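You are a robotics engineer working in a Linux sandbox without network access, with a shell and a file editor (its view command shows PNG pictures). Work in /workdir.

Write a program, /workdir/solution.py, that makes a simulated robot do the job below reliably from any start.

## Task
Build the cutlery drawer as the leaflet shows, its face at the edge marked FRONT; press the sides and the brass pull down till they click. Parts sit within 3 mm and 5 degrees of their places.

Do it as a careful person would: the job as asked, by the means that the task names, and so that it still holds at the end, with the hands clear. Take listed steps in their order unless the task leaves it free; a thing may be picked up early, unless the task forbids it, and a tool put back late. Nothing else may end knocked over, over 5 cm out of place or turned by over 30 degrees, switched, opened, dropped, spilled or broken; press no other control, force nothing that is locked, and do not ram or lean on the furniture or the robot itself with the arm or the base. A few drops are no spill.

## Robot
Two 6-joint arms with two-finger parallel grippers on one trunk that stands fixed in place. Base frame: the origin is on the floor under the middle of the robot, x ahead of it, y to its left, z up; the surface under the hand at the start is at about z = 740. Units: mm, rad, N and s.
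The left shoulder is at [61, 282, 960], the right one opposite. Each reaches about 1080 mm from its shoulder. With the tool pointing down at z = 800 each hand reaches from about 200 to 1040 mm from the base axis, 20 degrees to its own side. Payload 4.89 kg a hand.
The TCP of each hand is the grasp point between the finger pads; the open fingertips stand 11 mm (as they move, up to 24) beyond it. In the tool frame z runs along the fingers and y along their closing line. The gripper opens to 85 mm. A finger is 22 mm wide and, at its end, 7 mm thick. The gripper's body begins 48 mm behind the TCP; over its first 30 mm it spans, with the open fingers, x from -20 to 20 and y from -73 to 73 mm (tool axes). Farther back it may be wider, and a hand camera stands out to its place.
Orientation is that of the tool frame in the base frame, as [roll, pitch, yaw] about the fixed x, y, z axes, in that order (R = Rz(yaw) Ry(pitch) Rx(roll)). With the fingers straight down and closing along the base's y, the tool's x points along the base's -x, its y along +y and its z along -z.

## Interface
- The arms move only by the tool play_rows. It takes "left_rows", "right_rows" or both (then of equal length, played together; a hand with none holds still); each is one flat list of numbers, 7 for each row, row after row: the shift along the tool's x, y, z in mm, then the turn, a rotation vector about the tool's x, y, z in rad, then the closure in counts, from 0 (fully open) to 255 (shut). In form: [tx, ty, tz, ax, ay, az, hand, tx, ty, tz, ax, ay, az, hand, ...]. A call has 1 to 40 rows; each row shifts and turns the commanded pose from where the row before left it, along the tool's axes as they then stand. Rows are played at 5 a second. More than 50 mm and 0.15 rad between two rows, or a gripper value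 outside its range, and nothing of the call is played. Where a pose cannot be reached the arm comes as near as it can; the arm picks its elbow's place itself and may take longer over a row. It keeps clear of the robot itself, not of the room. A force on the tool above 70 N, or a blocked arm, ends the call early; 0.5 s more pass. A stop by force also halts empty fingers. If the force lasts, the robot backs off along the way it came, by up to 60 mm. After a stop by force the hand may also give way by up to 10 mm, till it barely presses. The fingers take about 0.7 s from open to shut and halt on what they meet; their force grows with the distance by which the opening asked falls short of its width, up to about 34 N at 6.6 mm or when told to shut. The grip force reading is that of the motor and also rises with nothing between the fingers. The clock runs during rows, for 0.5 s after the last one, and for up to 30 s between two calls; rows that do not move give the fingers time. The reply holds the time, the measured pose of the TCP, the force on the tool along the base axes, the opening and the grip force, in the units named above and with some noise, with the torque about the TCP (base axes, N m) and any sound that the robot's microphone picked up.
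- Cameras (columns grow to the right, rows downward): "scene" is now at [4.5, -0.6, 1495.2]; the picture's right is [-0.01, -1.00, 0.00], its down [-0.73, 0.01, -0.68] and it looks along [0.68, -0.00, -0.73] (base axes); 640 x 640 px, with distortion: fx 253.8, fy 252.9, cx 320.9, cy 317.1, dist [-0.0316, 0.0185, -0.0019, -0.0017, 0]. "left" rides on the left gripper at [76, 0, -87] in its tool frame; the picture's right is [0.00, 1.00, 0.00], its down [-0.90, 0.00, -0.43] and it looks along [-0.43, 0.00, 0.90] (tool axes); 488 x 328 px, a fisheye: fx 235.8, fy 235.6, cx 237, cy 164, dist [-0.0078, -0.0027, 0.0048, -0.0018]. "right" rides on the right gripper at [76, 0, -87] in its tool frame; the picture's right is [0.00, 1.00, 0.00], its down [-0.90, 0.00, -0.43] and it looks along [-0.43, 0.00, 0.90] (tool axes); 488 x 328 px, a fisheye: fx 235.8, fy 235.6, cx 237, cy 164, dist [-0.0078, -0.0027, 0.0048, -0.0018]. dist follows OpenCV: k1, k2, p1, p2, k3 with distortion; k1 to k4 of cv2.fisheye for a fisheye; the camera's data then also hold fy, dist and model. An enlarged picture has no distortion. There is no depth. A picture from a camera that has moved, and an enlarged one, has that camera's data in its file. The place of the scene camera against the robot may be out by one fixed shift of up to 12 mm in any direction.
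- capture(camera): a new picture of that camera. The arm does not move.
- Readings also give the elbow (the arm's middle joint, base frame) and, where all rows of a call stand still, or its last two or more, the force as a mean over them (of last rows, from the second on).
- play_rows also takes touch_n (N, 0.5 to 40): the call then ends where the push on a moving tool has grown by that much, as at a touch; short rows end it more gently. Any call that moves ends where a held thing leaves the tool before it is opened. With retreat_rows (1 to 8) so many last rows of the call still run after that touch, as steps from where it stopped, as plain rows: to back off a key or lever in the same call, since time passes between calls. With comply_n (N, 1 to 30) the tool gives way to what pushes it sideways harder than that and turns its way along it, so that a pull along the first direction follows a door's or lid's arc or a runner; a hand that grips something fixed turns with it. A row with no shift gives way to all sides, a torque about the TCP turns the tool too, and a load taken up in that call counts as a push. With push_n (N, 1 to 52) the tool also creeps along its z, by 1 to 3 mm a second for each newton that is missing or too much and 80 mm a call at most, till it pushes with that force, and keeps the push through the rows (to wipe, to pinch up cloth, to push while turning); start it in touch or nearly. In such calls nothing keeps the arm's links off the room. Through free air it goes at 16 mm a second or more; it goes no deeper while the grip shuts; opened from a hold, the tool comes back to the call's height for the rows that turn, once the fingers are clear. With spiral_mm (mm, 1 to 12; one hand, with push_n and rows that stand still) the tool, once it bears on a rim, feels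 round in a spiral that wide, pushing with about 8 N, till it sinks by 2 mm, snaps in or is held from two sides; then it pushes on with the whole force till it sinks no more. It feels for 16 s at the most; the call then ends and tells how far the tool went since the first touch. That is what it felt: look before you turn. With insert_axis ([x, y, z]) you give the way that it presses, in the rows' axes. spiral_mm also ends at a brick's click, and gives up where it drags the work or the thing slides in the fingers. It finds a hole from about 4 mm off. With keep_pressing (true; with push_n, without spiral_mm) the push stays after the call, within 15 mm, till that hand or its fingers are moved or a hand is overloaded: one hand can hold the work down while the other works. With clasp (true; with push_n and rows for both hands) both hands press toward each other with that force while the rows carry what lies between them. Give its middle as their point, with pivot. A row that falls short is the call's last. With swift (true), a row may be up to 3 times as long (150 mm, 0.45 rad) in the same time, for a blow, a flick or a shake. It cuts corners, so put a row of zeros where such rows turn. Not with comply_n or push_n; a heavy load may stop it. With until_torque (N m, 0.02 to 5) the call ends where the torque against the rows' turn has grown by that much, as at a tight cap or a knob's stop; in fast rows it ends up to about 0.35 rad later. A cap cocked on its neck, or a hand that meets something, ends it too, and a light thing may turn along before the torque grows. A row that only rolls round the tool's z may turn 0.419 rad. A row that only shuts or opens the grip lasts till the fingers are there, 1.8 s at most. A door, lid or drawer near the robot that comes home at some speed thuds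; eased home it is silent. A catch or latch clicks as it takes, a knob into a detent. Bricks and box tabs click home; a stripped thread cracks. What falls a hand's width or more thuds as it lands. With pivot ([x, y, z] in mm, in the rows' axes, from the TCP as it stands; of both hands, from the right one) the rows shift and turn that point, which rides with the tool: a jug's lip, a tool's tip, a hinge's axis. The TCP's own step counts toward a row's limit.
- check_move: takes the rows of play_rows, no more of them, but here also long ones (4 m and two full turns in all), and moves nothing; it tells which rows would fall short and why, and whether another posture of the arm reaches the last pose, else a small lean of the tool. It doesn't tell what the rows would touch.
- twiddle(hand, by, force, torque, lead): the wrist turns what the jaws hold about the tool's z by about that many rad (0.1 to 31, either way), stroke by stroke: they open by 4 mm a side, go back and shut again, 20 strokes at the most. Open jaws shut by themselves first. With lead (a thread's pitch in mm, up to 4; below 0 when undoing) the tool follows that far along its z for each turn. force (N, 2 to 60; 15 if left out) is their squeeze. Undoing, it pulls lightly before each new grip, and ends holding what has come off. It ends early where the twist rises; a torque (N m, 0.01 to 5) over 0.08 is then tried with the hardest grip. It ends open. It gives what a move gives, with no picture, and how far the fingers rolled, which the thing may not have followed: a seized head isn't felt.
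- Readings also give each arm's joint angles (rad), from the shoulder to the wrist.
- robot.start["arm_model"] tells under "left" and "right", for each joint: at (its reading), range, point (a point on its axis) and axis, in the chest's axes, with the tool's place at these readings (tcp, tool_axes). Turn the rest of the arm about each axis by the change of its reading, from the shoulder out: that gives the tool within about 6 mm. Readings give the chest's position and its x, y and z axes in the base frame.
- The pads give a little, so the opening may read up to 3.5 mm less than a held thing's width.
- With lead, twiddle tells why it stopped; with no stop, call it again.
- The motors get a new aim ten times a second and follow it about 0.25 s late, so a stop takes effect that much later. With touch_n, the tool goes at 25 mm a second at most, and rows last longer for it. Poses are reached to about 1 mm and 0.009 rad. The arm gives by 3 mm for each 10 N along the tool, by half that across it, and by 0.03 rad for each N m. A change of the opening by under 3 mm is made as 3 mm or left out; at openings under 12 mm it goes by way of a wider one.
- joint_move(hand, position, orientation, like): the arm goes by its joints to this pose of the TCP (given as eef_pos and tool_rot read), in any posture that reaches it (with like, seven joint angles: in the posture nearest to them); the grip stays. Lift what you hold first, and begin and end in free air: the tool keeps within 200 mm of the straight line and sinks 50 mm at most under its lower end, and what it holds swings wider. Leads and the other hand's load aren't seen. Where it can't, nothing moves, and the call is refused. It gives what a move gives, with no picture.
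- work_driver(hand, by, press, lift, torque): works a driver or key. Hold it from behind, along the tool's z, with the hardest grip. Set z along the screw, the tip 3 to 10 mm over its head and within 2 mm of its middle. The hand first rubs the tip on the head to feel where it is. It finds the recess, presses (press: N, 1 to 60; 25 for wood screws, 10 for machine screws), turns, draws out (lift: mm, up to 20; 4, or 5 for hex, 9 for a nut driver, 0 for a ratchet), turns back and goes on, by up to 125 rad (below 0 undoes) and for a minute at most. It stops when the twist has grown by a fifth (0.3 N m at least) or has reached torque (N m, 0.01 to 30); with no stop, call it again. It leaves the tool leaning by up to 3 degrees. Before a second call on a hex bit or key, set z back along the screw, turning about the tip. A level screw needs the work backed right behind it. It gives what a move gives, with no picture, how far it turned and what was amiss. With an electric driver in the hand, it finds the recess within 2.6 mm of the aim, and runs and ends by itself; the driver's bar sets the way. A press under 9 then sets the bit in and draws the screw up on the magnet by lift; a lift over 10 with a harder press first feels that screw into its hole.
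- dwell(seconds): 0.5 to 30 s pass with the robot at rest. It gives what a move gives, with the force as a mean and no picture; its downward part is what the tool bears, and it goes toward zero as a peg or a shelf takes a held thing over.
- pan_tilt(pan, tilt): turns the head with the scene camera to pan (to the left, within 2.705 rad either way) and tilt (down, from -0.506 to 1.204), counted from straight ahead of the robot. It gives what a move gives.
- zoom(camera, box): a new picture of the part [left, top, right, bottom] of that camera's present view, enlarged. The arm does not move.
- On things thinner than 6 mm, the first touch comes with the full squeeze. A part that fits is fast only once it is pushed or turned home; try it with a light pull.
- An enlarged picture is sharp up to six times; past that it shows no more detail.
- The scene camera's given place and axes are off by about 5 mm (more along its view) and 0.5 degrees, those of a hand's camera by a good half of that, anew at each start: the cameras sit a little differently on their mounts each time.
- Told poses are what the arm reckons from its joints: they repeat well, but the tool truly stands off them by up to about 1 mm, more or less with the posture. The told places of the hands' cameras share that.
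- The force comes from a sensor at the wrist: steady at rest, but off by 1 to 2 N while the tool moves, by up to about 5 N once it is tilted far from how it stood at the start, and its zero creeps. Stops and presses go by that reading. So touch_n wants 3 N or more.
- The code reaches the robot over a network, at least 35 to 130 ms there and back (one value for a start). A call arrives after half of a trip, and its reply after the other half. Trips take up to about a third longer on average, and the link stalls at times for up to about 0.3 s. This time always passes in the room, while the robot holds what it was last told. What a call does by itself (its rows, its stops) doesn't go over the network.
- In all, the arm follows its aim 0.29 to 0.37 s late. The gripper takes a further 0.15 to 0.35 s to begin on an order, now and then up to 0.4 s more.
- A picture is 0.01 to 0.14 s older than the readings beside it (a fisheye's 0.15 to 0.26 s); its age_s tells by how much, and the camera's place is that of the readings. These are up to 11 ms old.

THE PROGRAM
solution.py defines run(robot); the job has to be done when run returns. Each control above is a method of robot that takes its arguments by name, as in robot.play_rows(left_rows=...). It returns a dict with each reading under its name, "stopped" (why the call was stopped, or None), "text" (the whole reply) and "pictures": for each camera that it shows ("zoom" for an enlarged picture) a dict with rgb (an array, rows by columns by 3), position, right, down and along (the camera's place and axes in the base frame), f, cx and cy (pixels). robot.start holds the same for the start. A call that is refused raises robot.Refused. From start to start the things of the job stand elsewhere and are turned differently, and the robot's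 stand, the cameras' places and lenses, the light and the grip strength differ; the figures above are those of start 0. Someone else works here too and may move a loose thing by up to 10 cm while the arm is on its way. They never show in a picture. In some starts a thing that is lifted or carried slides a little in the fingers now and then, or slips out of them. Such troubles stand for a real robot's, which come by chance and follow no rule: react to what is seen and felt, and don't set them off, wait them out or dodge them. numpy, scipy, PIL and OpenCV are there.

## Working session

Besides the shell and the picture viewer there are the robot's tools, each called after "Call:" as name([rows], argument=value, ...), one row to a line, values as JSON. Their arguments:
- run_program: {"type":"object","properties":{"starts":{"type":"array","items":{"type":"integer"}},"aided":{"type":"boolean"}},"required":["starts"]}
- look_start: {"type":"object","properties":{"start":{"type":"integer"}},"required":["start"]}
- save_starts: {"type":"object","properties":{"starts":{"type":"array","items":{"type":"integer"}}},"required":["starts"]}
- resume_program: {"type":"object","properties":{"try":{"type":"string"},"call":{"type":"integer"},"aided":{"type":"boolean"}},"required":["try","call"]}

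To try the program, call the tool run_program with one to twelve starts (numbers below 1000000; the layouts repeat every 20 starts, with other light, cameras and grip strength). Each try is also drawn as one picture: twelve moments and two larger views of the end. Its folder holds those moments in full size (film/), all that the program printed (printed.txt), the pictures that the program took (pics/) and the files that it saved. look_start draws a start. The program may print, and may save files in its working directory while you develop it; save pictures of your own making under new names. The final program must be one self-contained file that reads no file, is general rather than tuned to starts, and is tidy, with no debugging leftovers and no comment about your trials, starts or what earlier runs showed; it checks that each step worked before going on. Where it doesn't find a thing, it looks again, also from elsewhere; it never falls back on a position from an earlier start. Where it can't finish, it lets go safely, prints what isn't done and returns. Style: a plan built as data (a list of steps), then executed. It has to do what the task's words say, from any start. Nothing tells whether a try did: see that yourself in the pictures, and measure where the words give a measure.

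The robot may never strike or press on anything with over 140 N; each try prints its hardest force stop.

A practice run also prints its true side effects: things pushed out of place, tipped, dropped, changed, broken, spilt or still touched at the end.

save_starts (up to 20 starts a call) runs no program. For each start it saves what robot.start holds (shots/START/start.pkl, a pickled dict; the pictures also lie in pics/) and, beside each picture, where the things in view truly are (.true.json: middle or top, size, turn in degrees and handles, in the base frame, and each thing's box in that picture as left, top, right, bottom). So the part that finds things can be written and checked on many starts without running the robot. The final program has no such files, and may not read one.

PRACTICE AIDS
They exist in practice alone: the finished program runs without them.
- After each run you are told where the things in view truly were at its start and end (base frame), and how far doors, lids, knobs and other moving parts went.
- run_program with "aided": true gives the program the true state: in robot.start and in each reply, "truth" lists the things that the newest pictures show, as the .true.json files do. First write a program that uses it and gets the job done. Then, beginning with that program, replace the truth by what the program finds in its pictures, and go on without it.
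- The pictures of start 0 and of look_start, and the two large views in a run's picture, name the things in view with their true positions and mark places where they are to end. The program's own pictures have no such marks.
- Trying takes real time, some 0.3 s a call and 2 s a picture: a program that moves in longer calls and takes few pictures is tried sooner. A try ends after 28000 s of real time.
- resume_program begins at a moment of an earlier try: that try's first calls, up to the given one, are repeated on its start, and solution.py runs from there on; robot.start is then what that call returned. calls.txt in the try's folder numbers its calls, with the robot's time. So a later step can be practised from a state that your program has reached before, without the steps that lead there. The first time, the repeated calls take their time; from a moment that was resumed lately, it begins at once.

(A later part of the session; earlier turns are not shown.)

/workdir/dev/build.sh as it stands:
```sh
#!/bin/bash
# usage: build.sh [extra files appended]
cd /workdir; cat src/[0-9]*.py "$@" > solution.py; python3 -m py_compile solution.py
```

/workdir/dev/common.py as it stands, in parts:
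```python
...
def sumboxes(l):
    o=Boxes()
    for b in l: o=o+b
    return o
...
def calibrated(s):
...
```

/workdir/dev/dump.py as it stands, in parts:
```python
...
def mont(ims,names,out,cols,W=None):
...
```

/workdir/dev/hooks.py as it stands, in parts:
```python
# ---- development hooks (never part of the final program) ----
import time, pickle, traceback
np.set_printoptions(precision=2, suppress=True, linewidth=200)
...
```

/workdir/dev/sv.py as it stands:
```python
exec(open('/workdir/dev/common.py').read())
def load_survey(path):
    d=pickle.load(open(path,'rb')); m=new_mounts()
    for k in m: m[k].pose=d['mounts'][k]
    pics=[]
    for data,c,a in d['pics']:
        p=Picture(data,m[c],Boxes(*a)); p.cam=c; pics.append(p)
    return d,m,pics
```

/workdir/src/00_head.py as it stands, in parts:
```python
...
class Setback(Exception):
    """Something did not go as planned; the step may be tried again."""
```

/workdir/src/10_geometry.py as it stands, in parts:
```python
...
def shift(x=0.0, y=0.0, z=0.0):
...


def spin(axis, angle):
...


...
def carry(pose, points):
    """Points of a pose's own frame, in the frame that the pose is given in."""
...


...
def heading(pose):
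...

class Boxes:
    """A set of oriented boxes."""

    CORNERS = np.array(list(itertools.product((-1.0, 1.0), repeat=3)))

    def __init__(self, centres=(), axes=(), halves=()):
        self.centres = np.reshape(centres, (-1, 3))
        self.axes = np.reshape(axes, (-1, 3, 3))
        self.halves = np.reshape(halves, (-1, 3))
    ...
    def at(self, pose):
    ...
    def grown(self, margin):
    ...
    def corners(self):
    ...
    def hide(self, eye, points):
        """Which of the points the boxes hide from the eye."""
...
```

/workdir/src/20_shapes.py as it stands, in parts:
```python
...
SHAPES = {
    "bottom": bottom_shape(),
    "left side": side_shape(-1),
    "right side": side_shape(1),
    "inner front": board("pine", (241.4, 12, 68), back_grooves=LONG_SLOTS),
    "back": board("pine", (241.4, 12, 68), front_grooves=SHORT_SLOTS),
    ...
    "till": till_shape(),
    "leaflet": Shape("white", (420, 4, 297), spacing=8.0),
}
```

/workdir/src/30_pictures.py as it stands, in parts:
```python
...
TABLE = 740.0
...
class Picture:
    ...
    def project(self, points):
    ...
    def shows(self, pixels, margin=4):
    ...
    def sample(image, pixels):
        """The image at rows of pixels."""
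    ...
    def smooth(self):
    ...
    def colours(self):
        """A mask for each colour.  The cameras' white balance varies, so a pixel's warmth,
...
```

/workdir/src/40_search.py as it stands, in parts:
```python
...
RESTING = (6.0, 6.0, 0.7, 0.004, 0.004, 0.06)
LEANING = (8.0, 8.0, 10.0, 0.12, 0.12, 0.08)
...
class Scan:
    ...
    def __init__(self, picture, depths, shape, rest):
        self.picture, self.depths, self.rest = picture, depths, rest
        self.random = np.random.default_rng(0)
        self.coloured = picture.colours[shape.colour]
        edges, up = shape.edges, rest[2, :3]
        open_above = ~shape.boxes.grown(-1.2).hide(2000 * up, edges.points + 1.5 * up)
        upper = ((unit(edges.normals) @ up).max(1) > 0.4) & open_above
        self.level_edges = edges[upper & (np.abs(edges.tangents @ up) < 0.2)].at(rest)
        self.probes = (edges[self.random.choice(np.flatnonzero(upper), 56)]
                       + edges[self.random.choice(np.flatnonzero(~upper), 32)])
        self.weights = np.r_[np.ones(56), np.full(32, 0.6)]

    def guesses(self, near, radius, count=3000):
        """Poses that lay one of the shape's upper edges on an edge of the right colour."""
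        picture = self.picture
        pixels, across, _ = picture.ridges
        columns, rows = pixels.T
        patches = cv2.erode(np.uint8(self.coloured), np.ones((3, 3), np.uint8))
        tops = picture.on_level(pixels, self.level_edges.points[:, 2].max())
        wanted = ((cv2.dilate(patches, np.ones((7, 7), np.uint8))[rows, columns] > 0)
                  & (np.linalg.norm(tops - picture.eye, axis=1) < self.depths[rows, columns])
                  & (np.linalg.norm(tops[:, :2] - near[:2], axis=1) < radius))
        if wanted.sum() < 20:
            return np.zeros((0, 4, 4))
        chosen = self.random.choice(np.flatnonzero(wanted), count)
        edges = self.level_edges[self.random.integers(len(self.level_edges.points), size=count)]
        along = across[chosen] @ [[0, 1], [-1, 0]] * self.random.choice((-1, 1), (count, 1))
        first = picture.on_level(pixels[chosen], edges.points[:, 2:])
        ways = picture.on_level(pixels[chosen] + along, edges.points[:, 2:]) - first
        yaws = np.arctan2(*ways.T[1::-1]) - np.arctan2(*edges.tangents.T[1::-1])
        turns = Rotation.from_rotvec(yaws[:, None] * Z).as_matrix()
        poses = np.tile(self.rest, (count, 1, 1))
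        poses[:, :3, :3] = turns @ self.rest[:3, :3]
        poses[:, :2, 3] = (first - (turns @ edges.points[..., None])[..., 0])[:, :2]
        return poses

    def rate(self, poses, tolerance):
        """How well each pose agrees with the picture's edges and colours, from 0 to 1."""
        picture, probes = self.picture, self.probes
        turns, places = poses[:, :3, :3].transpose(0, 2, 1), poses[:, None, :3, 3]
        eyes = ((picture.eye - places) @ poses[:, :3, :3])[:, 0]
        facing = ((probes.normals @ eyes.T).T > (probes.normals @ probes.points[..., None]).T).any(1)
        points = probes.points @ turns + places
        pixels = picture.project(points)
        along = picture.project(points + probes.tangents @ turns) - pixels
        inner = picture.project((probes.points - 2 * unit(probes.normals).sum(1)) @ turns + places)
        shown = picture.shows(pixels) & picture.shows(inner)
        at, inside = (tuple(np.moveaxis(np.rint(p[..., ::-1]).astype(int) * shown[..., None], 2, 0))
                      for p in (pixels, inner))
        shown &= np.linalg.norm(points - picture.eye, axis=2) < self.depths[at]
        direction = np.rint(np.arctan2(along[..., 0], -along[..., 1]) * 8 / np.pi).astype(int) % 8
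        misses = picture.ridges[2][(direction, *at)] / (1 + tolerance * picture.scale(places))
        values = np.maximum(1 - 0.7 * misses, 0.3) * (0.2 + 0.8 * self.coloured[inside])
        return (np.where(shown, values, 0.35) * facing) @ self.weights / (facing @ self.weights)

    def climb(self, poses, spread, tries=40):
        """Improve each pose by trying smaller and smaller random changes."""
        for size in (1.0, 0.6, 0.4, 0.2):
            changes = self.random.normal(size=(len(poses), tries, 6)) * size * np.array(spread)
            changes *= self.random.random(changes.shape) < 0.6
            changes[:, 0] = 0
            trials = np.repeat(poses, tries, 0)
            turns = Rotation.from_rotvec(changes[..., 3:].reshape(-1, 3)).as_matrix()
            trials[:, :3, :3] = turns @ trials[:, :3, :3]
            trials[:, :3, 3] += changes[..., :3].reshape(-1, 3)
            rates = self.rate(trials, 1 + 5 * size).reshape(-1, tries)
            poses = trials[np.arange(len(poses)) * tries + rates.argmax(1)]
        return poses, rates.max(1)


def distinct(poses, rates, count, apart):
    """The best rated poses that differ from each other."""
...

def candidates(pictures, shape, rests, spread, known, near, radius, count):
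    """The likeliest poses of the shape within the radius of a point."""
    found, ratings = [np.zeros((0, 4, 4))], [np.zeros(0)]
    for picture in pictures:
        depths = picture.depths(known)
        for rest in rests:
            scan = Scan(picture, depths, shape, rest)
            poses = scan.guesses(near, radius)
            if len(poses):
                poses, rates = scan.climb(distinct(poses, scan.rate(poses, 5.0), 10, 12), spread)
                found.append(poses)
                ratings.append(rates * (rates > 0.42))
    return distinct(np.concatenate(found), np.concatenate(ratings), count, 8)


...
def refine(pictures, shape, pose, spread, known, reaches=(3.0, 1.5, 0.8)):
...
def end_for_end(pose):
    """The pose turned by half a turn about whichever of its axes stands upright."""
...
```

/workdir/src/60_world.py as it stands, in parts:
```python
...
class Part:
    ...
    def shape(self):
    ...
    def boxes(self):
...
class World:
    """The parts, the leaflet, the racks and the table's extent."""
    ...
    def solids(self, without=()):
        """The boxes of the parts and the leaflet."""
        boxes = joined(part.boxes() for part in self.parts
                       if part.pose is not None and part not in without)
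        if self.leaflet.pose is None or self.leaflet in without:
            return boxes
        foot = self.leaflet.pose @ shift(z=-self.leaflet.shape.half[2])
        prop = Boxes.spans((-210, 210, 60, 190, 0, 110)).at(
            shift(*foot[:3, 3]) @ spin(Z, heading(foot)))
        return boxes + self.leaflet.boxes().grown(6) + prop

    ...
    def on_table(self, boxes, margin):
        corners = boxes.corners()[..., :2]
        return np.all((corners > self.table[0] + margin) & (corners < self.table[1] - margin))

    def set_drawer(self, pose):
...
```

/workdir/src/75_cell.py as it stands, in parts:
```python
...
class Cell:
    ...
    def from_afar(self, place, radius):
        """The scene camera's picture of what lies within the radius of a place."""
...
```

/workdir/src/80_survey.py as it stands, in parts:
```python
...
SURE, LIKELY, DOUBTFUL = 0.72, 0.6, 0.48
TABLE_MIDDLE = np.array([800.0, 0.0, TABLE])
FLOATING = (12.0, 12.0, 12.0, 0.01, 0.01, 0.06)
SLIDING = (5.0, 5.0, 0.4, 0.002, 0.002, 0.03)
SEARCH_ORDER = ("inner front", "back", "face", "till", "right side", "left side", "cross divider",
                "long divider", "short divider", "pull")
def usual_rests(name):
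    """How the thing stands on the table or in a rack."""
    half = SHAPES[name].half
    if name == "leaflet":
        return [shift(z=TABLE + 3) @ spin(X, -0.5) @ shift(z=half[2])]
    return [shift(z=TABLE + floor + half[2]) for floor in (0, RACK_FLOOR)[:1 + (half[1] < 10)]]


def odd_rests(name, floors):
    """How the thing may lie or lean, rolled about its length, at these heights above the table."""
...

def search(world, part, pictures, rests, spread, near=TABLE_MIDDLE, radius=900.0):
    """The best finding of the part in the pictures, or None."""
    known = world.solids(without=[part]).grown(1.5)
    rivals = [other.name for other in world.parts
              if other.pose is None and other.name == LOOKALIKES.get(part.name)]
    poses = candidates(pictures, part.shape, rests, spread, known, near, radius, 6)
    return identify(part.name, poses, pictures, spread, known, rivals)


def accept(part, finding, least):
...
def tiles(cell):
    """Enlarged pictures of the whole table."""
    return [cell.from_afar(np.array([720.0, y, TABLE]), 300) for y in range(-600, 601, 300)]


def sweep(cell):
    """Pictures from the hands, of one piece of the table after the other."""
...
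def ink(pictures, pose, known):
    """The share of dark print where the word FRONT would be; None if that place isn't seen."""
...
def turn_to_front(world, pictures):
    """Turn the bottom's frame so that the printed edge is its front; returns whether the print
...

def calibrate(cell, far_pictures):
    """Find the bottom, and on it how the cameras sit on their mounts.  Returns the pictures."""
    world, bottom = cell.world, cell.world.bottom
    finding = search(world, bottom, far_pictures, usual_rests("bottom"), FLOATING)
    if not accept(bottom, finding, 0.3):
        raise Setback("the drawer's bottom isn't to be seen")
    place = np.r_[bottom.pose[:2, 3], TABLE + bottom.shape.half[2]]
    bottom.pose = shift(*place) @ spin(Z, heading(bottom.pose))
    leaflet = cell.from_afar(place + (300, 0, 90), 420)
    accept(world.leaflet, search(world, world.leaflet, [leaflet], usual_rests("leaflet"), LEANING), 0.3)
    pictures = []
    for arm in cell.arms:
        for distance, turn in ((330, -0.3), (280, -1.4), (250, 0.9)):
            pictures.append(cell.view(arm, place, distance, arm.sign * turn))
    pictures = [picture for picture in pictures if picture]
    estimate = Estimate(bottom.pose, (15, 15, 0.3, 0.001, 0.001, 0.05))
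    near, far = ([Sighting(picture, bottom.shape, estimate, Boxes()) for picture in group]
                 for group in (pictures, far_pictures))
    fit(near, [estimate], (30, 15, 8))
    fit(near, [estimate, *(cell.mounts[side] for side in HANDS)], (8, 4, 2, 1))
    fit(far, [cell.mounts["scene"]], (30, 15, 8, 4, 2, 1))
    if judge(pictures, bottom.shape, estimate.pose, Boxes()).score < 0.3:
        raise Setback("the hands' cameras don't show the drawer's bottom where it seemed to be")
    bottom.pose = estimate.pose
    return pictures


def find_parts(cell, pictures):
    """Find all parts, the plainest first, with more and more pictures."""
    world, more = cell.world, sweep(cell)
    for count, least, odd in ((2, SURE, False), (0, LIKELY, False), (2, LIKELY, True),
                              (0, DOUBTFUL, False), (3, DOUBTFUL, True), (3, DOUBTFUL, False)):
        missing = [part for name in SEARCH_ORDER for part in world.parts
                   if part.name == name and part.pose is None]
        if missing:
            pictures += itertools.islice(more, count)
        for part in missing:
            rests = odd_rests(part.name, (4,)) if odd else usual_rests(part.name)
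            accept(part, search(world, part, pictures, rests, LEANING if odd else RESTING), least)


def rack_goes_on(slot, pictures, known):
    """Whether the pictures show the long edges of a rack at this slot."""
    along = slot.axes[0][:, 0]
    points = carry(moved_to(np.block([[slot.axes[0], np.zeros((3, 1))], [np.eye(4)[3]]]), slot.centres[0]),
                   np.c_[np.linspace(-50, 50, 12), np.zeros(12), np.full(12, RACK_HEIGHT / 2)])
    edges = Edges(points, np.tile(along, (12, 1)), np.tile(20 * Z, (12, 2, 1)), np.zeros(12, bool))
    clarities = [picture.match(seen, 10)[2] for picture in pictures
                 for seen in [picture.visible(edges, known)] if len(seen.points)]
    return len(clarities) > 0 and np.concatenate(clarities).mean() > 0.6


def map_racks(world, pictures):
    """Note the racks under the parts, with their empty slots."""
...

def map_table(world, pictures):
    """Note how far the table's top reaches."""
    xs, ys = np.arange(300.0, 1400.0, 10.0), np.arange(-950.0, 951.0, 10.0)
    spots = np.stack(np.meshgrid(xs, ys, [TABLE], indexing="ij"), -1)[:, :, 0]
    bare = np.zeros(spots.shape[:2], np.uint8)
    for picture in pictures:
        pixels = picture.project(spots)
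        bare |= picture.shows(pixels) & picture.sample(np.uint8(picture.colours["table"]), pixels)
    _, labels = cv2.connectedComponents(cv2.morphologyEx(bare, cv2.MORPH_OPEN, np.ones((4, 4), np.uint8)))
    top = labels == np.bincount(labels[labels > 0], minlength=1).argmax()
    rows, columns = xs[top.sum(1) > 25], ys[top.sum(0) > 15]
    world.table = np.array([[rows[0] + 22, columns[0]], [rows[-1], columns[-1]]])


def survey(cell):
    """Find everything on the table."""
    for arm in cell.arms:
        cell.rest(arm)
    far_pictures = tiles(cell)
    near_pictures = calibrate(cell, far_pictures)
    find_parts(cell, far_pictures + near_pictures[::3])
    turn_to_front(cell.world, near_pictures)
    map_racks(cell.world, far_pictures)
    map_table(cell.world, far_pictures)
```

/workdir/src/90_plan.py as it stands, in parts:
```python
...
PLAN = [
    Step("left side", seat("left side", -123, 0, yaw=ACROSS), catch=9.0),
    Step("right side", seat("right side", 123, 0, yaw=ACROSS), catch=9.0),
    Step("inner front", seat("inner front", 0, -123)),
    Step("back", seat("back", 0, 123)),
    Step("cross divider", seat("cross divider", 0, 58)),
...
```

```bash
cd /workdir; export OMP_NUM_THREADS=1 OPENBLAS_NUM_THREADS=1; python3 - <<'E'
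p='src/40_search.py'; s=open(p).read()
s=s.replace('''        self.probes = (edges[self.random.choice(np.flatnonzero(upper), 56)]
                       + edges[self.random.choice(np.flatnonzero(~upper), 32)])
        self.weights = np.r_[np.ones(56), np.full(32, 0.6)]

    def guesses(self, near, radius, count=3000):
        """Poses that lay one of the shape's upper edges on an edge of the right colour."""''','''        self.probes = (edges[self.random.choice(np.flatnonzero(upper), 56)]
                       + edges[self.random.choice(np.flatnonzero(~upper), 32)])
        self.weights = np.r_[np.ones(56), np.full(32, 0.6)]

    def guesses(self, region):
        """Poses that lay one of the shape's upper edges on an edge of the right colour."""''')
s=s.replace('''                  & (np.linalg.norm(tops[:, :2] - near[:2], axis=1) < radius))
        if wanted.sum() < 20:
            return np.zeros((0, 4, 4))
''','''                  & within(region, tops))
        count = min(4 * wanted.sum(), 3000)
        if count < 100:
            return np.zeros((0, 4, 4))
''')
s=s.replace('''        return poses

    def rate(self, poses, tolerance):
        """How well each pose agrees with the picture's edges and colours, from 0 to 1."""
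        picture, probes = self.picture, self.probes
''','''        return poses[np.argsort(-self.rate(poses, 6.0, slice(0, 72, 4)))[:400]]

    def rate(self, poses, tolerance, which=slice(None)):
        """How well each pose agrees with the picture's edges and colours, from 0 to 1."""
        picture, probes, weights = self.picture, self.probes[which], self.weights[which]
''')
s=s.replace("        return (np.where(shown, values, 0.35) * facing) @ self.weights / (facing @ self.weights)","        return (np.where(shown, values, 0.35) * facing) @ weights / (facing @ weights + 1e-6)")
s=s.replace('''def candidates(pictures, shape, rests, spread, known, near, radius, count):
    """The likeliest poses of the shape within the radius of a point."""''','''def candidates(pictures, shape, rests, spread, known, region, count):
    """The likeliest poses of the shape in a region of the table."""''')
s=s.replace('''            poses = scan.guesses(near, radius)
            if len(poses):
                poses, rates = scan.climb(distinct(poses, scan.rate(poses, 5.0), 10, 12), spread)
''','''            poses = scan.guesses(region)
            rates = scan.rate(poses, 5.0)
            poses = distinct(poses, rates * (rates > 0.42), 8, 12)
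            if len(poses):
                poses, rates = scan.climb(poses, spread)
''')
s=s.replace("def climb(self, poses, spread, tries=40)","def climb(self, poses, spread, tries=32)")
open(p,'w').write(s)

p='src/10_geometry.py'; s=open(p).read()
s=s.replace('''class Boxes:''','''def within(region, points):
    """Which points lie over the rectangle, given by its least and its greatest x and y."""
    return np.all((points[..., :2] > region[0]) & (points[..., :2] < region[1]), -1)


class Boxes:''')
open(p,'w').write(s)

p='src/60_world.py'; s=open(p).read()
s=s.replace('''        corners = boxes.corners()[..., :2]
        return np.all((corners > self.table[0] + margin) & (corners < self.table[1] - margin))
''','''        return within(self.table + [[margin], [-margin]], boxes.corners()).all()

    def around(self, place, distance):
        """The region of the table that lies round a place."""
        return np.clip(place[:2] + [[-distance], [distance]], *self.table)
''')
s=s.replace("self.leaflet.boxes().grown(6)","self.leaflet.boxes().grown(10)")
s=s.replace("(-210, 210, 60, 190, 0, 110)","(-215, 215, 80, 220, 0, 110)")
open(p,'w').write(s)
p='src/20_shapes.py'; s=open(p).read()
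s=s.replace("(420, 4, 297)","(430, 4, 305)")
open(p,'w').write(s)

p='src/80_survey.py'; s=open(p).read()
s=s.replace('TABLE_MIDDLE = np.array([800.0, 0.0, TABLE])\n','')
s=s.replace('''    """How the thing stands on the table or in a rack."""
    half = SHAPES[name].half
    if name == "leaflet":
        return [shift(z=TABLE + 3) @ spin(X, -0.5) @ shift(z=half[2])]
''','''    """How the part stands on the table or in a rack."""
    half = SHAPES[name].half
''')
s=s.replace("near=TABLE_MIDDLE, radius=900.0):","region=None):")
s=s.replace("    poses = candidates(pictures, part.shape, rests, spread, known, near, radius, 6)\n","    region = world.table if region is None else region\n    poses = candidates(pictures, part.shape, rests, spread, known, region, 6)\n")
s=s.replace('''    return [cell.from_afar(np.array([720.0, y, TABLE]), 300) for y in range(-600, 601, 300)]
''','''    (front, right), (_, left) = cell.world.table
    return [cell.from_afar(np.array([front + 270, y, TABLE]), 280)
            for y in np.linspace(right + 190, left - 190, 5)]
''')
s=s.replace('''    leaflet = cell.from_afar(place + (300, 0, 90), 420)
    accept(world.leaflet, search(world, world.leaflet, [leaflet], usual_rests("leaflet"), LEANING), 0.3)
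''','')
a=s.index('def find_parts'); b=s.index('def rack_goes_on')
s=s[:a]+'''def find_leaflet(world, picture):
    """The leaflet leans away from the robot; find where its white foot meets the table."""
    half = world.leaflet.shape.half
    rest = shift(z=TABLE + 6) @ spin(X, -0.62) @ shift(z=half[2])
    rim = np.array([(x, 0, -1) for x in np.linspace(-1, 1, 12)]
                   + [(x, 0, z) for x in (-1, 1) for z in np.linspace(-0.9, -0.5, 4)])
    turns = np.array([spin(Z, yaw - np.pi / 2) @ rest for yaw in np.linspace(-0.3, 0.3, 13)])
    (front, right), (rear, left) = world.table
    places = np.mgrid[front + 200:rear:10, right + 250:left - 250:15, 0:1].reshape(3, -1).T
    rates = np.zeros((len(turns), len(places)))
    for (colour, margin), (row, turn) in itertools.product((("white", -8), ("table", 12)),
                                                           enumerate(turns)):
        pixels = picture.project(places[:, None] + carry(turn, rim * (half + margin)))
        rates[row] += picture.sample(np.uint8(picture.colours[colour]), pixels).mean(1)
    row, column = np.unravel_index(rates.argmax(), rates.shape)
    pose = shift(*places[column]) @ turns[row]
    world.leaflet.pose = refine([picture], world.leaflet.shape, pose, RESTING, Boxes(), (12, 6)).pose


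def find_parts(cell, pictures):
    """Find all parts, the plainest first, with more and more pictures."""
    world, more = cell.world, sweep(cell)

    def missing():
        return [part for name in SEARCH_ORDER for part in world.parts
                if part.name == name and part.pose is None]

    for count, least, odd in ((2, SURE, False), (0, LIKELY, False), (0, SURE, True),
                              (2, LIKELY, False), (0, LIKELY, True), (3, DOUBTFUL, False),
                              (3, LIKELY, True), (0, DOUBTFUL, False), (0, DOUBTFUL, True)):
        pictures = pictures + list(itertools.islice(more, count if missing() else 0))
        found = True
        while found:
            found = [part for part in missing() if accept(part, search(
                world, part, pictures, odd_rests(part.name, (4,)) if odd else usual_rests(part.name),
                LEANING if odd else RESTING), least)]


'''+s[b:]
a=s.index('def map_table'); b=s.index('def survey')
s=s[:a]+'''def map_table(world, pictures):
    """Note how far the table's top reaches."""
    xs, ys = np.arange(300.0, 1400.0, 10.0), np.arange(-950.0, 951.0, 10.0)
    spots = np.stack(np.meshgrid(xs, ys, [TABLE], indexing="ij"), -1)[:, :, 0]
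    bare = np.zeros(spots.shape[:2], np.uint8)
    for picture in pictures:
        pixels = picture.project(spots)
        bare |= picture.shows(pixels) & picture.sample(np.uint8(picture.colours["table"]), pixels)
    bare = cv2.morphologyEx(bare, cv2.MORPH_OPEN, np.ones((4, 4), np.uint8))
    labels = cv2.connectedComponents(cv2.dilate(bare, np.ones((3, 3), np.uint8)))[1] * bare
    top = labels == np.bincount(labels[labels > 0], minlength=1).argmax()
    rows, columns = xs[top.sum(1) > 25], ys[top.sum(0) > 15]
    world.table = np.array([[rows[0] + 22, columns[0]], [rows[-1], columns[-1]]])


def survey(cell):
    """Find everything on the table."""
    world = cell.world
    for arm in cell.arms:
        cell.rest(arm)
    whole = cell.from_afar(np.array([750.0, 0.0, TABLE]), 760)
    map_table(world, [whole])
    far_pictures = tiles(cell)
    near_pictures = calibrate(cell, far_pictures)
    map_table(world, [whole])
    find_leaflet(world, whole)
    find_parts(cell, far_pictures + near_pictures[::3])
    turn_to_front(world, near_pictures)
    map_racks(world, far_pictures)


'''
open(p,'w').write(s)
E
cat > /tmp/a.py <<'E'
exec(open('/workdir/dev/common.py').read())
for s in range(20,40):
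    d,m,pics,parts=calibrated(s)
    p0=pics[0]; dist=d['shots'][0]['pic']['dist']
    Kc=np.array([[p0.focal[0],0,p0.centre[0]],[0,p0.focal[1],p0.centre[1]],[0,0,1]])
    p0.rgb=cv2.undistort(p0.rgb,Kc,dist)
    w=World([x.part for x in PLAN]); map_table(w,[p0]); t=time.time(); find_leaflet(w,p0)
    X0,Y0=[P[:2,3]-(0,220) for n,P,t in parts if n=='right side'][0]
    print(s,(w.table-[X0,Y0]).ravel(),w.leaflet.pose[:3,3]-[X0,Y0,0],np.degrees(heading(w.leaflet.pose)).round(),'%.1f'%(time.time()-t))
E
python3 /tmp/a.py
```

```text
20 [-263. -605.  435.  675.] [283.49 109.42 870.19] -90.0 0.2
21 [-263. -605.  425.  675.] [277.4   19.66 869.84] -94.0 0.1
22 [-253. -605.  425.  215.] [255.76 -55.44 870.22] -99.0 0.1
23 [-263. -605.  425.  675.] [301.54 150.42 870.14] -91.0 0.1
24 [-263. -605.  425.  675.] [272.15  51.03 870.1 ] -96.0 0.1
25 [-263. -605.  435.  675.] [296.04 -25.79 870.09] -91.0 0.1
26 [-263. -605.  425.  675.] [282.53  22.62 869.96] -90.0 0.1
27 [-253. -605.  425.  675.] [303.99  77.17 870.17] -93.0 0.1
28 [-263.  145.  425.  675.] [510.79 408.01 870.24] -90.0 0.1
29 [-263. -605.  425.  675.] [254.6   36.83 869.63] -94.0 0.1
30 [-253.   35.  435.  675.] [513.08 419.56 870.09] -90.0 0.1
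31 [-253. -165.  425.  675.] [264.57  71.76 869.58] -96.0 0.1Traceback (most recent call last):
  File "/tmp/a.py", line 7, in <module>
    w=World([x.part for x in PLAN]); map_table(w,[p0]); t=time.time(); find_leaflet(w,p0)
                                                                       ~~~~~~~~~~~~^^^^^^
  File "/workdir/src/80_survey.py", line 116, in find_leaflet
    places = np.mgrid[front + 200:rear:10, right + 250:left - 250:15, 0:1].reshape(3, -1).T
             ~~~~~~~~^^^^^^^^^^^^^^^^^^^^^^^^^^^^^^^^^^^^^^^^^^^^^^^^^^^^^
    nn = _nx.indices(size, typ)
    res = empty((N,) + dimensions, dtype=dtype)
ValueError: negative dimensions are not allowed
```

```bash
cd /workdir; export OMP_NUM_THREADS=1 OPENBLAS_NUM_THREADS=1; python3 - <<'E'
p='src/80_survey.py'; s=open(p).read()
s=s.replace('''    labels = cv2.connectedComponents(cv2.dilate(bare, np.ones((3, 3), np.uint8)))[1] * bare
    top = labels == np.bincount(labels[labels > 0], minlength=1).argmax()
    rows, columns = xs[top.sum(1) > 25], ys[top.sum(0) > 15]
''','''    labels = cv2.connectedComponents(bare)[1]
    top = (labels > 0) & (np.bincount(labels.ravel())[labels] > 400)
    rows, columns = xs[top.sum(1) > 15], ys[top.sum(0) > 12]
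    if min(len(rows), len(columns)) < 40:
        raise Setback("the table isn't to be seen")
''')
open(p,'w').write(s)
E
python3 /tmp/a.py
cat >> dev/r_survey.py <<'E'
E
bash dev/build.sh dev/hooks.py dev/r_survey.py
```

```text
20 [-263. -605.  435.  675.] [283.49 109.42 870.19] -90.0 0.1
21 [-263. -605.  435.  675.] [277.4   19.66 869.84] -94.0 0.1
22 [-263. -605.  425.  675.] [275.06  65.66 870.03] -99.0 0.1
23 [-263. -605.  425.  675.] [301.54 150.42 870.14] -91.0 0.1
24 [-263. -605.  425.  675.] [272.15  51.03 870.1 ] -96.0 0.1
25 [-263. -605.  435.  675.] [296.04 -25.79 870.09] -91.0 0.1
26 [-263. -605.  435.  675.] [282.53  22.62 869.96] -90.0 0.1
27 [-253. -605.  435.  675.] [303.99  77.17 870.17] -93.0 0.1
28 [-263. -605.  435.  675.] [268.84  79.02 869.81] -86.0 0.1
29 [-263. -605.  435.  675.] [254.6   36.83 869.63] -94.0 0.1
30 [-253. -605.  435.  675.] [296.24   3.37 869.75] -91.0 0.1
31 [-263. -605.  435.  675.] [264.26  71.46 869.71] -96.0 0.1
32 [-263. -605.  425.  675.] [258.71 112.93 870.04] -96.0 0.1
33 [-263. -605.  435.  675.] [256.37 -16.17 870.04] -85.0 0.1
34 [-263. -605.  425.  675.] [282.93  -8.51 869.99] -90.0 0.1
35 [-263. -605.  435.  675.] [293.5  116.95 870.27] -86.0 0.1
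36 [-253. -605.  435.  675.] [291.3   97.35 869.56] -93.0 0.1
37 [-263. -605.  425.  675.] [255.51  56.84 870.  ] -86.0 0.1
38 [-263. -605.  435.  675.] [303.27  28.14 869.93] -93.0 0.1
39 [-263. -605.  435.  675.] [278.96  48.69 869.82] -89.0 0.1
```

Call:
run_program(starts=[41,42,49,54], aided=true)

```text
start 41: the program ran to its end; ended at 55 s after 30 calls; force stops 0; side effects: none; picture: runs/013_start41/film.png
truly, at the start (base frame, mm): drawer bottom middle [852.0, 54.0, 746.0], turned 90.0 degrees; inner front middle [775.0, -245.0, 784.0], turned -90.0 degrees; drawer back middle [820.0, -245.0, 784.0], turned -90.0 degrees; cross divider middle [660.0, -167.0, 762.0], turned -74.0 degrees; long divider middle [865.0, 360.0, 772.0], turned 0.0 degrees; long divider middle [865.0, 398.0, 772.0], turned 0.0 degrees; long divider middle [865.0, 436.0, 772.0], turned 0.0 degrees; short divider middle [819.0, 474.0, 772.0], turned 0.0 degrees; short divider middle [911.0, 474.0, 772.0], turned 0.0 degrees; drawer face middle [882.0, -245.0, 797.0], turned -90.0 degrees; top till middle [1107.0, -232.0, 751.0], turned 157.0 degrees; left drawer side middle [865.0, 319.0, 779.0], turned -90.0 degrees; right drawer side middle [865.0, 275.0, 779.0], turned -90.0 degrees; edge pull middle [1070.0, 344.0, 748.0], turned -2.0 degrees
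truly, at the end (base frame, mm): drawer bottom middle [852.0, 54.0, 746.0], turned 90.0 degrees; inner front middle [775.0, -245.0, 784.0], turned -90.0 degrees; drawer back middle [820.0, -245.0, 784.0], turned -90.0 degrees; cross divider middle [660.0, -167.0, 762.0], turned -74.0 degrees; long divider middle [865.0, 360.0, 772.0], turned 0.0 degrees; long divider middle [865.0, 398.0, 772.0], turned 0.0 degrees; long divider middle [865.0, 436.0, 772.0], turned 0.0 degrees; short divider middle [819.0, 474.0, 772.0], turned 0.0 degrees; short divider middle [911.0, 474.0, 772.0], turned 0.0 degrees; drawer face middle [882.0, -245.0, 797.0], turned -90.0 degrees; top till middle [1107.0, -232.0, 751.0], turned 157.0 degrees; left drawer side middle [865.0, 319.0, 779.0], turned -90.0 degrees; right drawer side middle [865.0, 275.0, 779.0], turned -90.0 degrees; edge pull middle [1070.0, 344.0, 748.0], turned -2.0 degrees
cpu 41 ['short divider [13.  6. -9.  0. -0.  0.]'] racks 12 table [ 602. -550. 1300.  730.] leaflet [1143.   77.  870.]

start 42: the program ran to its end; ended at 53 s after 30 calls; force stops 0; side effects: none; picture: runs/013_start42/film.png
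truly, at the start (base frame, mm): drawer bottom middle [630.0, -107.0, 746.0], turned -8.0 degrees; inner front middle [675.0, -445.0, 784.0], turned -90.0 degrees; drawer back middle [720.0, -445.0, 784.0], turned -90.0 degrees; cross divider middle [545.0, -435.0, 762.0], turned 107.0 degrees; long divider middle [765.0, 160.0, 772.0], turned 0.0 degrees; long divider middle [765.0, 198.0, 772.0], turned 0.0 degrees; long divider middle [765.0, 236.0, 772.0], turned 0.0 degrees; short divider middle [719.0, 274.0, 772.0], turned 0.0 degrees; short divider middle [811.0, 274.0, 772.0], turned 0.0 degrees; drawer face middle [782.0, -445.0, 797.0], turned -90.0 degrees; top till middle [1009.0, -401.0, 751.0], turned -19.0 degrees; left drawer side middle [765.0, 119.0, 779.0], turned -90.0 degrees; right drawer side middle [765.0, 75.0, 779.0], turned -90.0 degrees; edge pull middle [863.0, -85.0, 748.0], turned -108.0 degrees
truly, at the end (base frame, mm): drawer bottom middle [630.0, -107.0, 746.0], turned -8.0 degrees; inner front middle [675.0, -445.0, 784.0], turned -90.0 degrees; drawer back middle [720.0, -445.0, 784.0], turned -90.0 degrees; cross divider middle [545.0, -435.0, 762.0], turned 107.0 degrees; long divider middle [765.0, 160.0, 772.0], turned 0.0 degrees; long divider middle [765.0, 198.0, 772.0], turned 0.0 degrees; long divider middle [765.0, 236.0, 772.0], turned 0.0 degrees; short divider middle [719.0, 274.0, 772.0], turned 0.0 degrees; short divider middle [811.0, 274.0, 772.0], turned 0.0 degrees; drawer face middle [782.0, -445.0, 797.0], turned -90.0 degrees; top till middle [1009.0, -401.0, 751.0], turned -19.0 degrees; left drawer side middle [765.0, 119.0, 779.0], turned -90.0 degrees; right drawer side middle [765.0, 75.0, 779.0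], turned -90.0 degrees; edge pull middle [863.0, -85.0, 748.0], turned -108.0 degrees; leaflet middle [1048.0, -84.0, 873.0], turned -98.0 degrees
cpu 28 [] racks 15 table [ 502. -750. 1200.  530.] leaflet [1039.  -79.  870.]

start 49: the program ran to its end; ended at 52 s after 28 calls; force stops 0; side effects: none; picture: runs/013_start49/film.png
truly, at the start (base frame, mm): drawer bottom middle [689.0, 104.0, 746.0], turned -94.0 degrees; inner front middle [625.0, -245.0, 784.0], turned -90.0 degrees; drawer back middle [670.0, -245.0, 784.0], turned -90.0 degrees; cross divider middle [692.0, 50.0, 774.0], turned 167.0 degrees; long divider middle [715.0, 360.0, 772.0], turned 0.0 degrees; long divider middle [715.0, 398.0, 772.0], turned 0.0 degrees; long divider middle [715.0, 436.0, 772.0], turned 0.0 degrees; short divider middle [669.0, 474.0, 772.0], turned 0.0 degrees; short divider middle [761.0, 474.0, 772.0], turned 0.0 degrees; drawer face middle [732.0, -245.0, 797.0], turned -90.0 degrees; top till middle [891.0, -258.0, 751.0], turned -109.0 degrees; left drawer side middle [715.0, 319.0, 779.0], turned -90.0 degrees; right drawer side middle [715.0, 275.0, 779.0], turned -90.0 degrees; edge pull middle [1008.0, 349.0, 748.0], turned 148.0 degrees
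truly, at the end (base frame, mm): drawer bottom middle [689.0, 104.0, 746.0], turned -94.0 degrees; inner front middle [625.0, -245.0, 784.0], turned -90.0 degrees; drawer back middle [670.0, -245.0, 784.0], turned -90.0 degrees; cross divider middle [692.0, 50.0, 774.0], turned 167.0 degrees; long divider middle [715.0, 360.0, 772.0], turned 0.0 degrees; long divider middle [715.0, 398.0, 772.0], turned 0.0 degrees; long divider middle [715.0, 436.0, 772.0], turned 0.0 degrees; short divider middle [669.0, 474.0, 772.0], turned 0.0 degrees; short divider middle [761.0, 474.0, 772.0], turned 0.0 degrees; drawer face middle [732.0, -245.0, 797.0], turned -90.0 degrees; top till middle [891.0, -258.0, 751.0], turned -109.0 degrees; left drawer side middle [715.0, 319.0, 779.0], turned -90.0 degrees; right drawer side middle [715.0, 275.0, 779.0], turned -90.0 degrees; edge pull middle [1008.0, 349.0, 748.0], turned 148.0 degrees
cpu 27 ['bottom [    0.     1.    -0.     0.    -1. -3138.]', 'pull [   1.    2.    1.   -0.    5. 3138.]'] racks 16 table [ 452. -550. 1150.  730.] leaflet [970.  92. 869.]

start 54: the program ran to its end; ended at 95 s after 35 calls; force stops 0; side effects: none; picture: runs/013_start54/film.png
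truly, at the start (base frame, mm): drawer bottom middle [754.0, -78.0, 746.0], turned -95.0 degrees; inner front middle [725.0, -395.0, 784.0], turned -90.0 degrees; drawer back middle [770.0, -395.0, 784.0], turned -90.0 degrees; cross divider middle [611.0, -333.0, 746.0], turned 103.0 degrees; long divider middle [815.0, 210.0, 772.0], turned 0.0 degrees; long divider middle [815.0, 248.0, 772.0], turned 0.0 degrees; long divider middle [815.0, 286.0, 772.0], turned 0.0 degrees; short divider middle [769.0, 324.0, 772.0], turned 0.0 degrees; short divider middle [861.0, 324.0, 772.0], turned 0.0 degrees; drawer face middle [832.0, -395.0, 797.0], turned -90.0 degrees; top till middle [928.0, -401.0, 751.0], turned -81.0 degrees; left drawer side middle [815.0, 169.0, 779.0], turned -90.0 degrees; right drawer side middle [815.0, 125.0, 779.0], turned -90.0 degrees; edge pull middle [1039.0, 317.0, 748.0], turned -20.0 degrees
truly, at the end (base frame, mm): drawer bottom middle [754.0, -78.0, 746.0], turned -95.0 degrees; inner front middle [725.0, -395.0, 784.0], turned -90.0 degrees; drawer back middle [770.0, -395.0, 784.0], turned -90.0 degrees; cross divider middle [611.0, -333.0, 746.0], turned 103.0 degrees; long divider middle [815.0, 210.0, 772.0], turned 0.0 degrees; long divider middle [815.0, 248.0, 772.0], turned 0.0 degrees; long divider middle [815.0, 286.0, 772.0], turned 0.0 degrees; short divider middle [769.0, 324.0, 772.0], turned 0.0 degrees; short divider middle [861.0, 324.0, 772.0], turned 0.0 degrees; drawer face middle [832.0, -395.0, 797.0], turned -90.0 degrees; top till middle [928.0, -401.0, 751.0], turned -81.0 degrees; left drawer side middle [815.0, 169.0, 779.0], turned -90.0 degrees; right drawer side middle [815.0, 125.0, 779.0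], turned -90.0 degrees; edge pull middle [1039.0, 317.0, 748.0], turned -20.0 degrees
cpu 58 ['cross divider [   1.   -0.    1. 3134.    3.   -3.]'] racks 14 table [ 552. -700. 1250.  580.] leaflet [1099. -103.  869.]
```

```bash
cd /workdir; export OMP_NUM_THREADS=1 OPENBLAS_NUM_THREADS=1; cat > /tmp/a.py <<'E'
exec(open('/workdir/dev/sv.py').read())
for r in ('013_start41','013_start42','013_start54','012_start46','013_start49'):
    d,m,pics=load_survey(f'/workdir/runs/{r}/survey.pkl')
    P=dict(d['parts']); near=[p for p in pics if p.cam!='scene'][:6]
    known=sumboxes([SHAPES[n].boxes.grown(5).at(q) for n,q in d['parts'] if n not in('bottom',)])
    print(r,[[ink([p],q,known) for p in near] for q in (P['bottom'],end_for_end(P['bottom']))])
mont([p.rgb for p in near],range(6),'/workdir/pics/m.png',3,1200)
E
python3 /tmp/a.py | sed 's/np.float64//g; s/\(\.[0-9][0-9][0-9]\)[0-9]*/\1/g'
```

```text
013_start41 [[(0.060), (0.076), (0.062), (0.081), (0.097), (0.080)], [(0.0), (0.0), (0.0), (0.0), (0.0), (0.0)]]
013_start42 [[(0.049), (0.051), (0.054), (0.067), (0.067), (0.069)], [(0.0), (0.244), (0.0), (0.0), (0.0), (0.0)]]
013_start54 [[(0.053), (0.047), (0.048), (0.041), (0.043), (0.052)], [(0.0), (0.035), (0.0), (0.0), (0.148), (0.0)]]
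012_start46 [[None, None, None, None, None, None], [(0.0), (0.051), (0.0), (0.0), (0.069), (0.0)]]
013_start49 [[(0.146), (0.087), (0.153), None, (0.168), (0.245)], [None, None, None, None, None, None]]
```

View /workdir/pics/m.png

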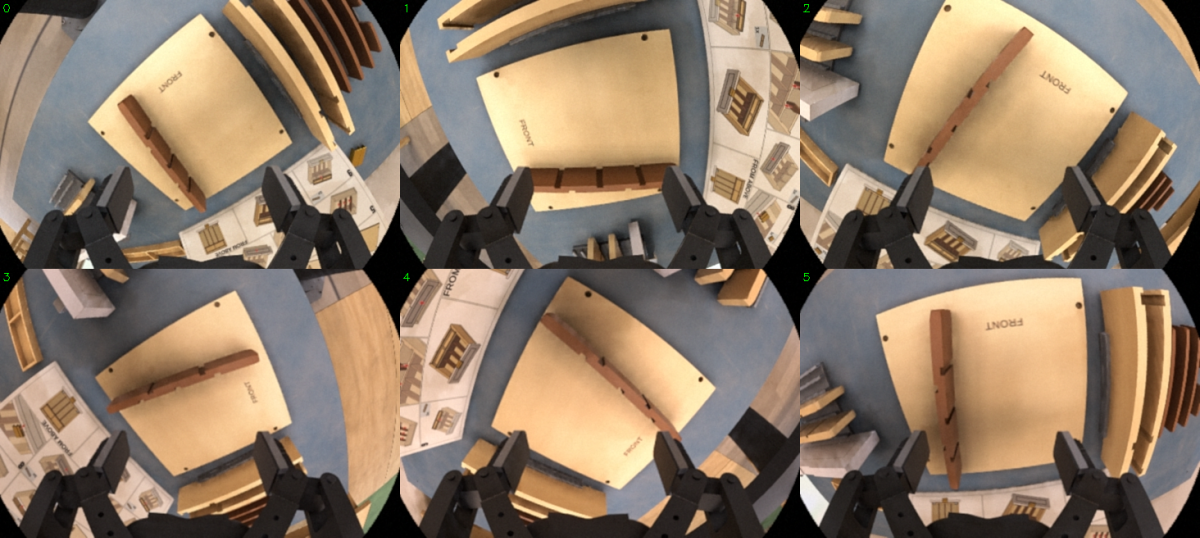

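```bash
cd /workdir; export OMP_NUM_THREADS=1 OPENBLAS_NUM_THREADS=1; python3 - <<'E'
p='src/80_survey.py'; s=open(p).read()
a=s.index('def ink'); b=s.index('def calibrate')
s=s[:a]+'''def ink(picture, pose, known):
    """The shares of print and of hidden spots on the strip where the word FRONT would be."""
    points = carry(pose, np.mgrid[-70:70:1.0, -105:-65:1.0, 6:7].transpose(1, 2, 3, 0)[:, :, 0])
    pixels = picture.project(points)
    hidden = (known + picture.arms.grown(4)).hide(picture.eye, points.reshape(-1, 3))
    seen = picture.shows(pixels) & ~hidden.reshape(points.shape[:2])
    light = picture.sample(picture.smooth.mean(2), pixels)
    ground = cv2.morphologyEx(light, cv2.MORPH_CLOSE, np.ones((11, 11), np.uint8))
    return np.mean(seen & (light < 0.87 * ground)), np.mean(~seen)


def turn_to_front(world, pictures):
    """Turn the bottom's frame so that the printed edge is its front; returns whether the print
    itself was seen."""
    known = world.solids(without=[world.bottom]).grown(5)
    poses = [world.bottom.pose, end_for_end(world.bottom.pose)]
    shares = np.array([np.mean([ink(picture, pose, known) for picture in pictures], 0)
                       for pose in poses])
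    world.bottom.pose = poses[np.argmax(shares @ (1, 0.01))]
    return shares[:, 0].max() > 0.015


'''+s[b:]
open(p,'w').write(s)
E
sed -i 's/\[\[ink(\[p\],q,known) for p in near\] for q/[np.array([ink(p,q,known)[0]*100 for p in near]) for q/' /tmp/a.py; python3 /tmp/a.py
```

```text
013_start41 [array([4.38, 5.68, 5.16, 4.61, 5.52, 5.34]), array([0., 0., 0., 0., 0., 0.])]
013_start42 [array([3.21, 3.54, 5.27, 5.21, 4.89, 5.34]), array([0., 0., 0., 0., 0., 0.])]
013_start54 [array([2.25, 1.84, 4.  , 3.21, 2.62, 4.82]), array([0., 0., 0., 0., 0., 0.])]
012_start46 [array([4.79, 4.52, 5.39, 5.18, 4.07, 5.46]), array([0., 0., 0., 0., 0., 0.])]
013_start49 [array([0., 0., 0., 0., 0., 0.]), array([4.64, 3.88, 4.91, 3.21, 1.89, 4.71])]
```

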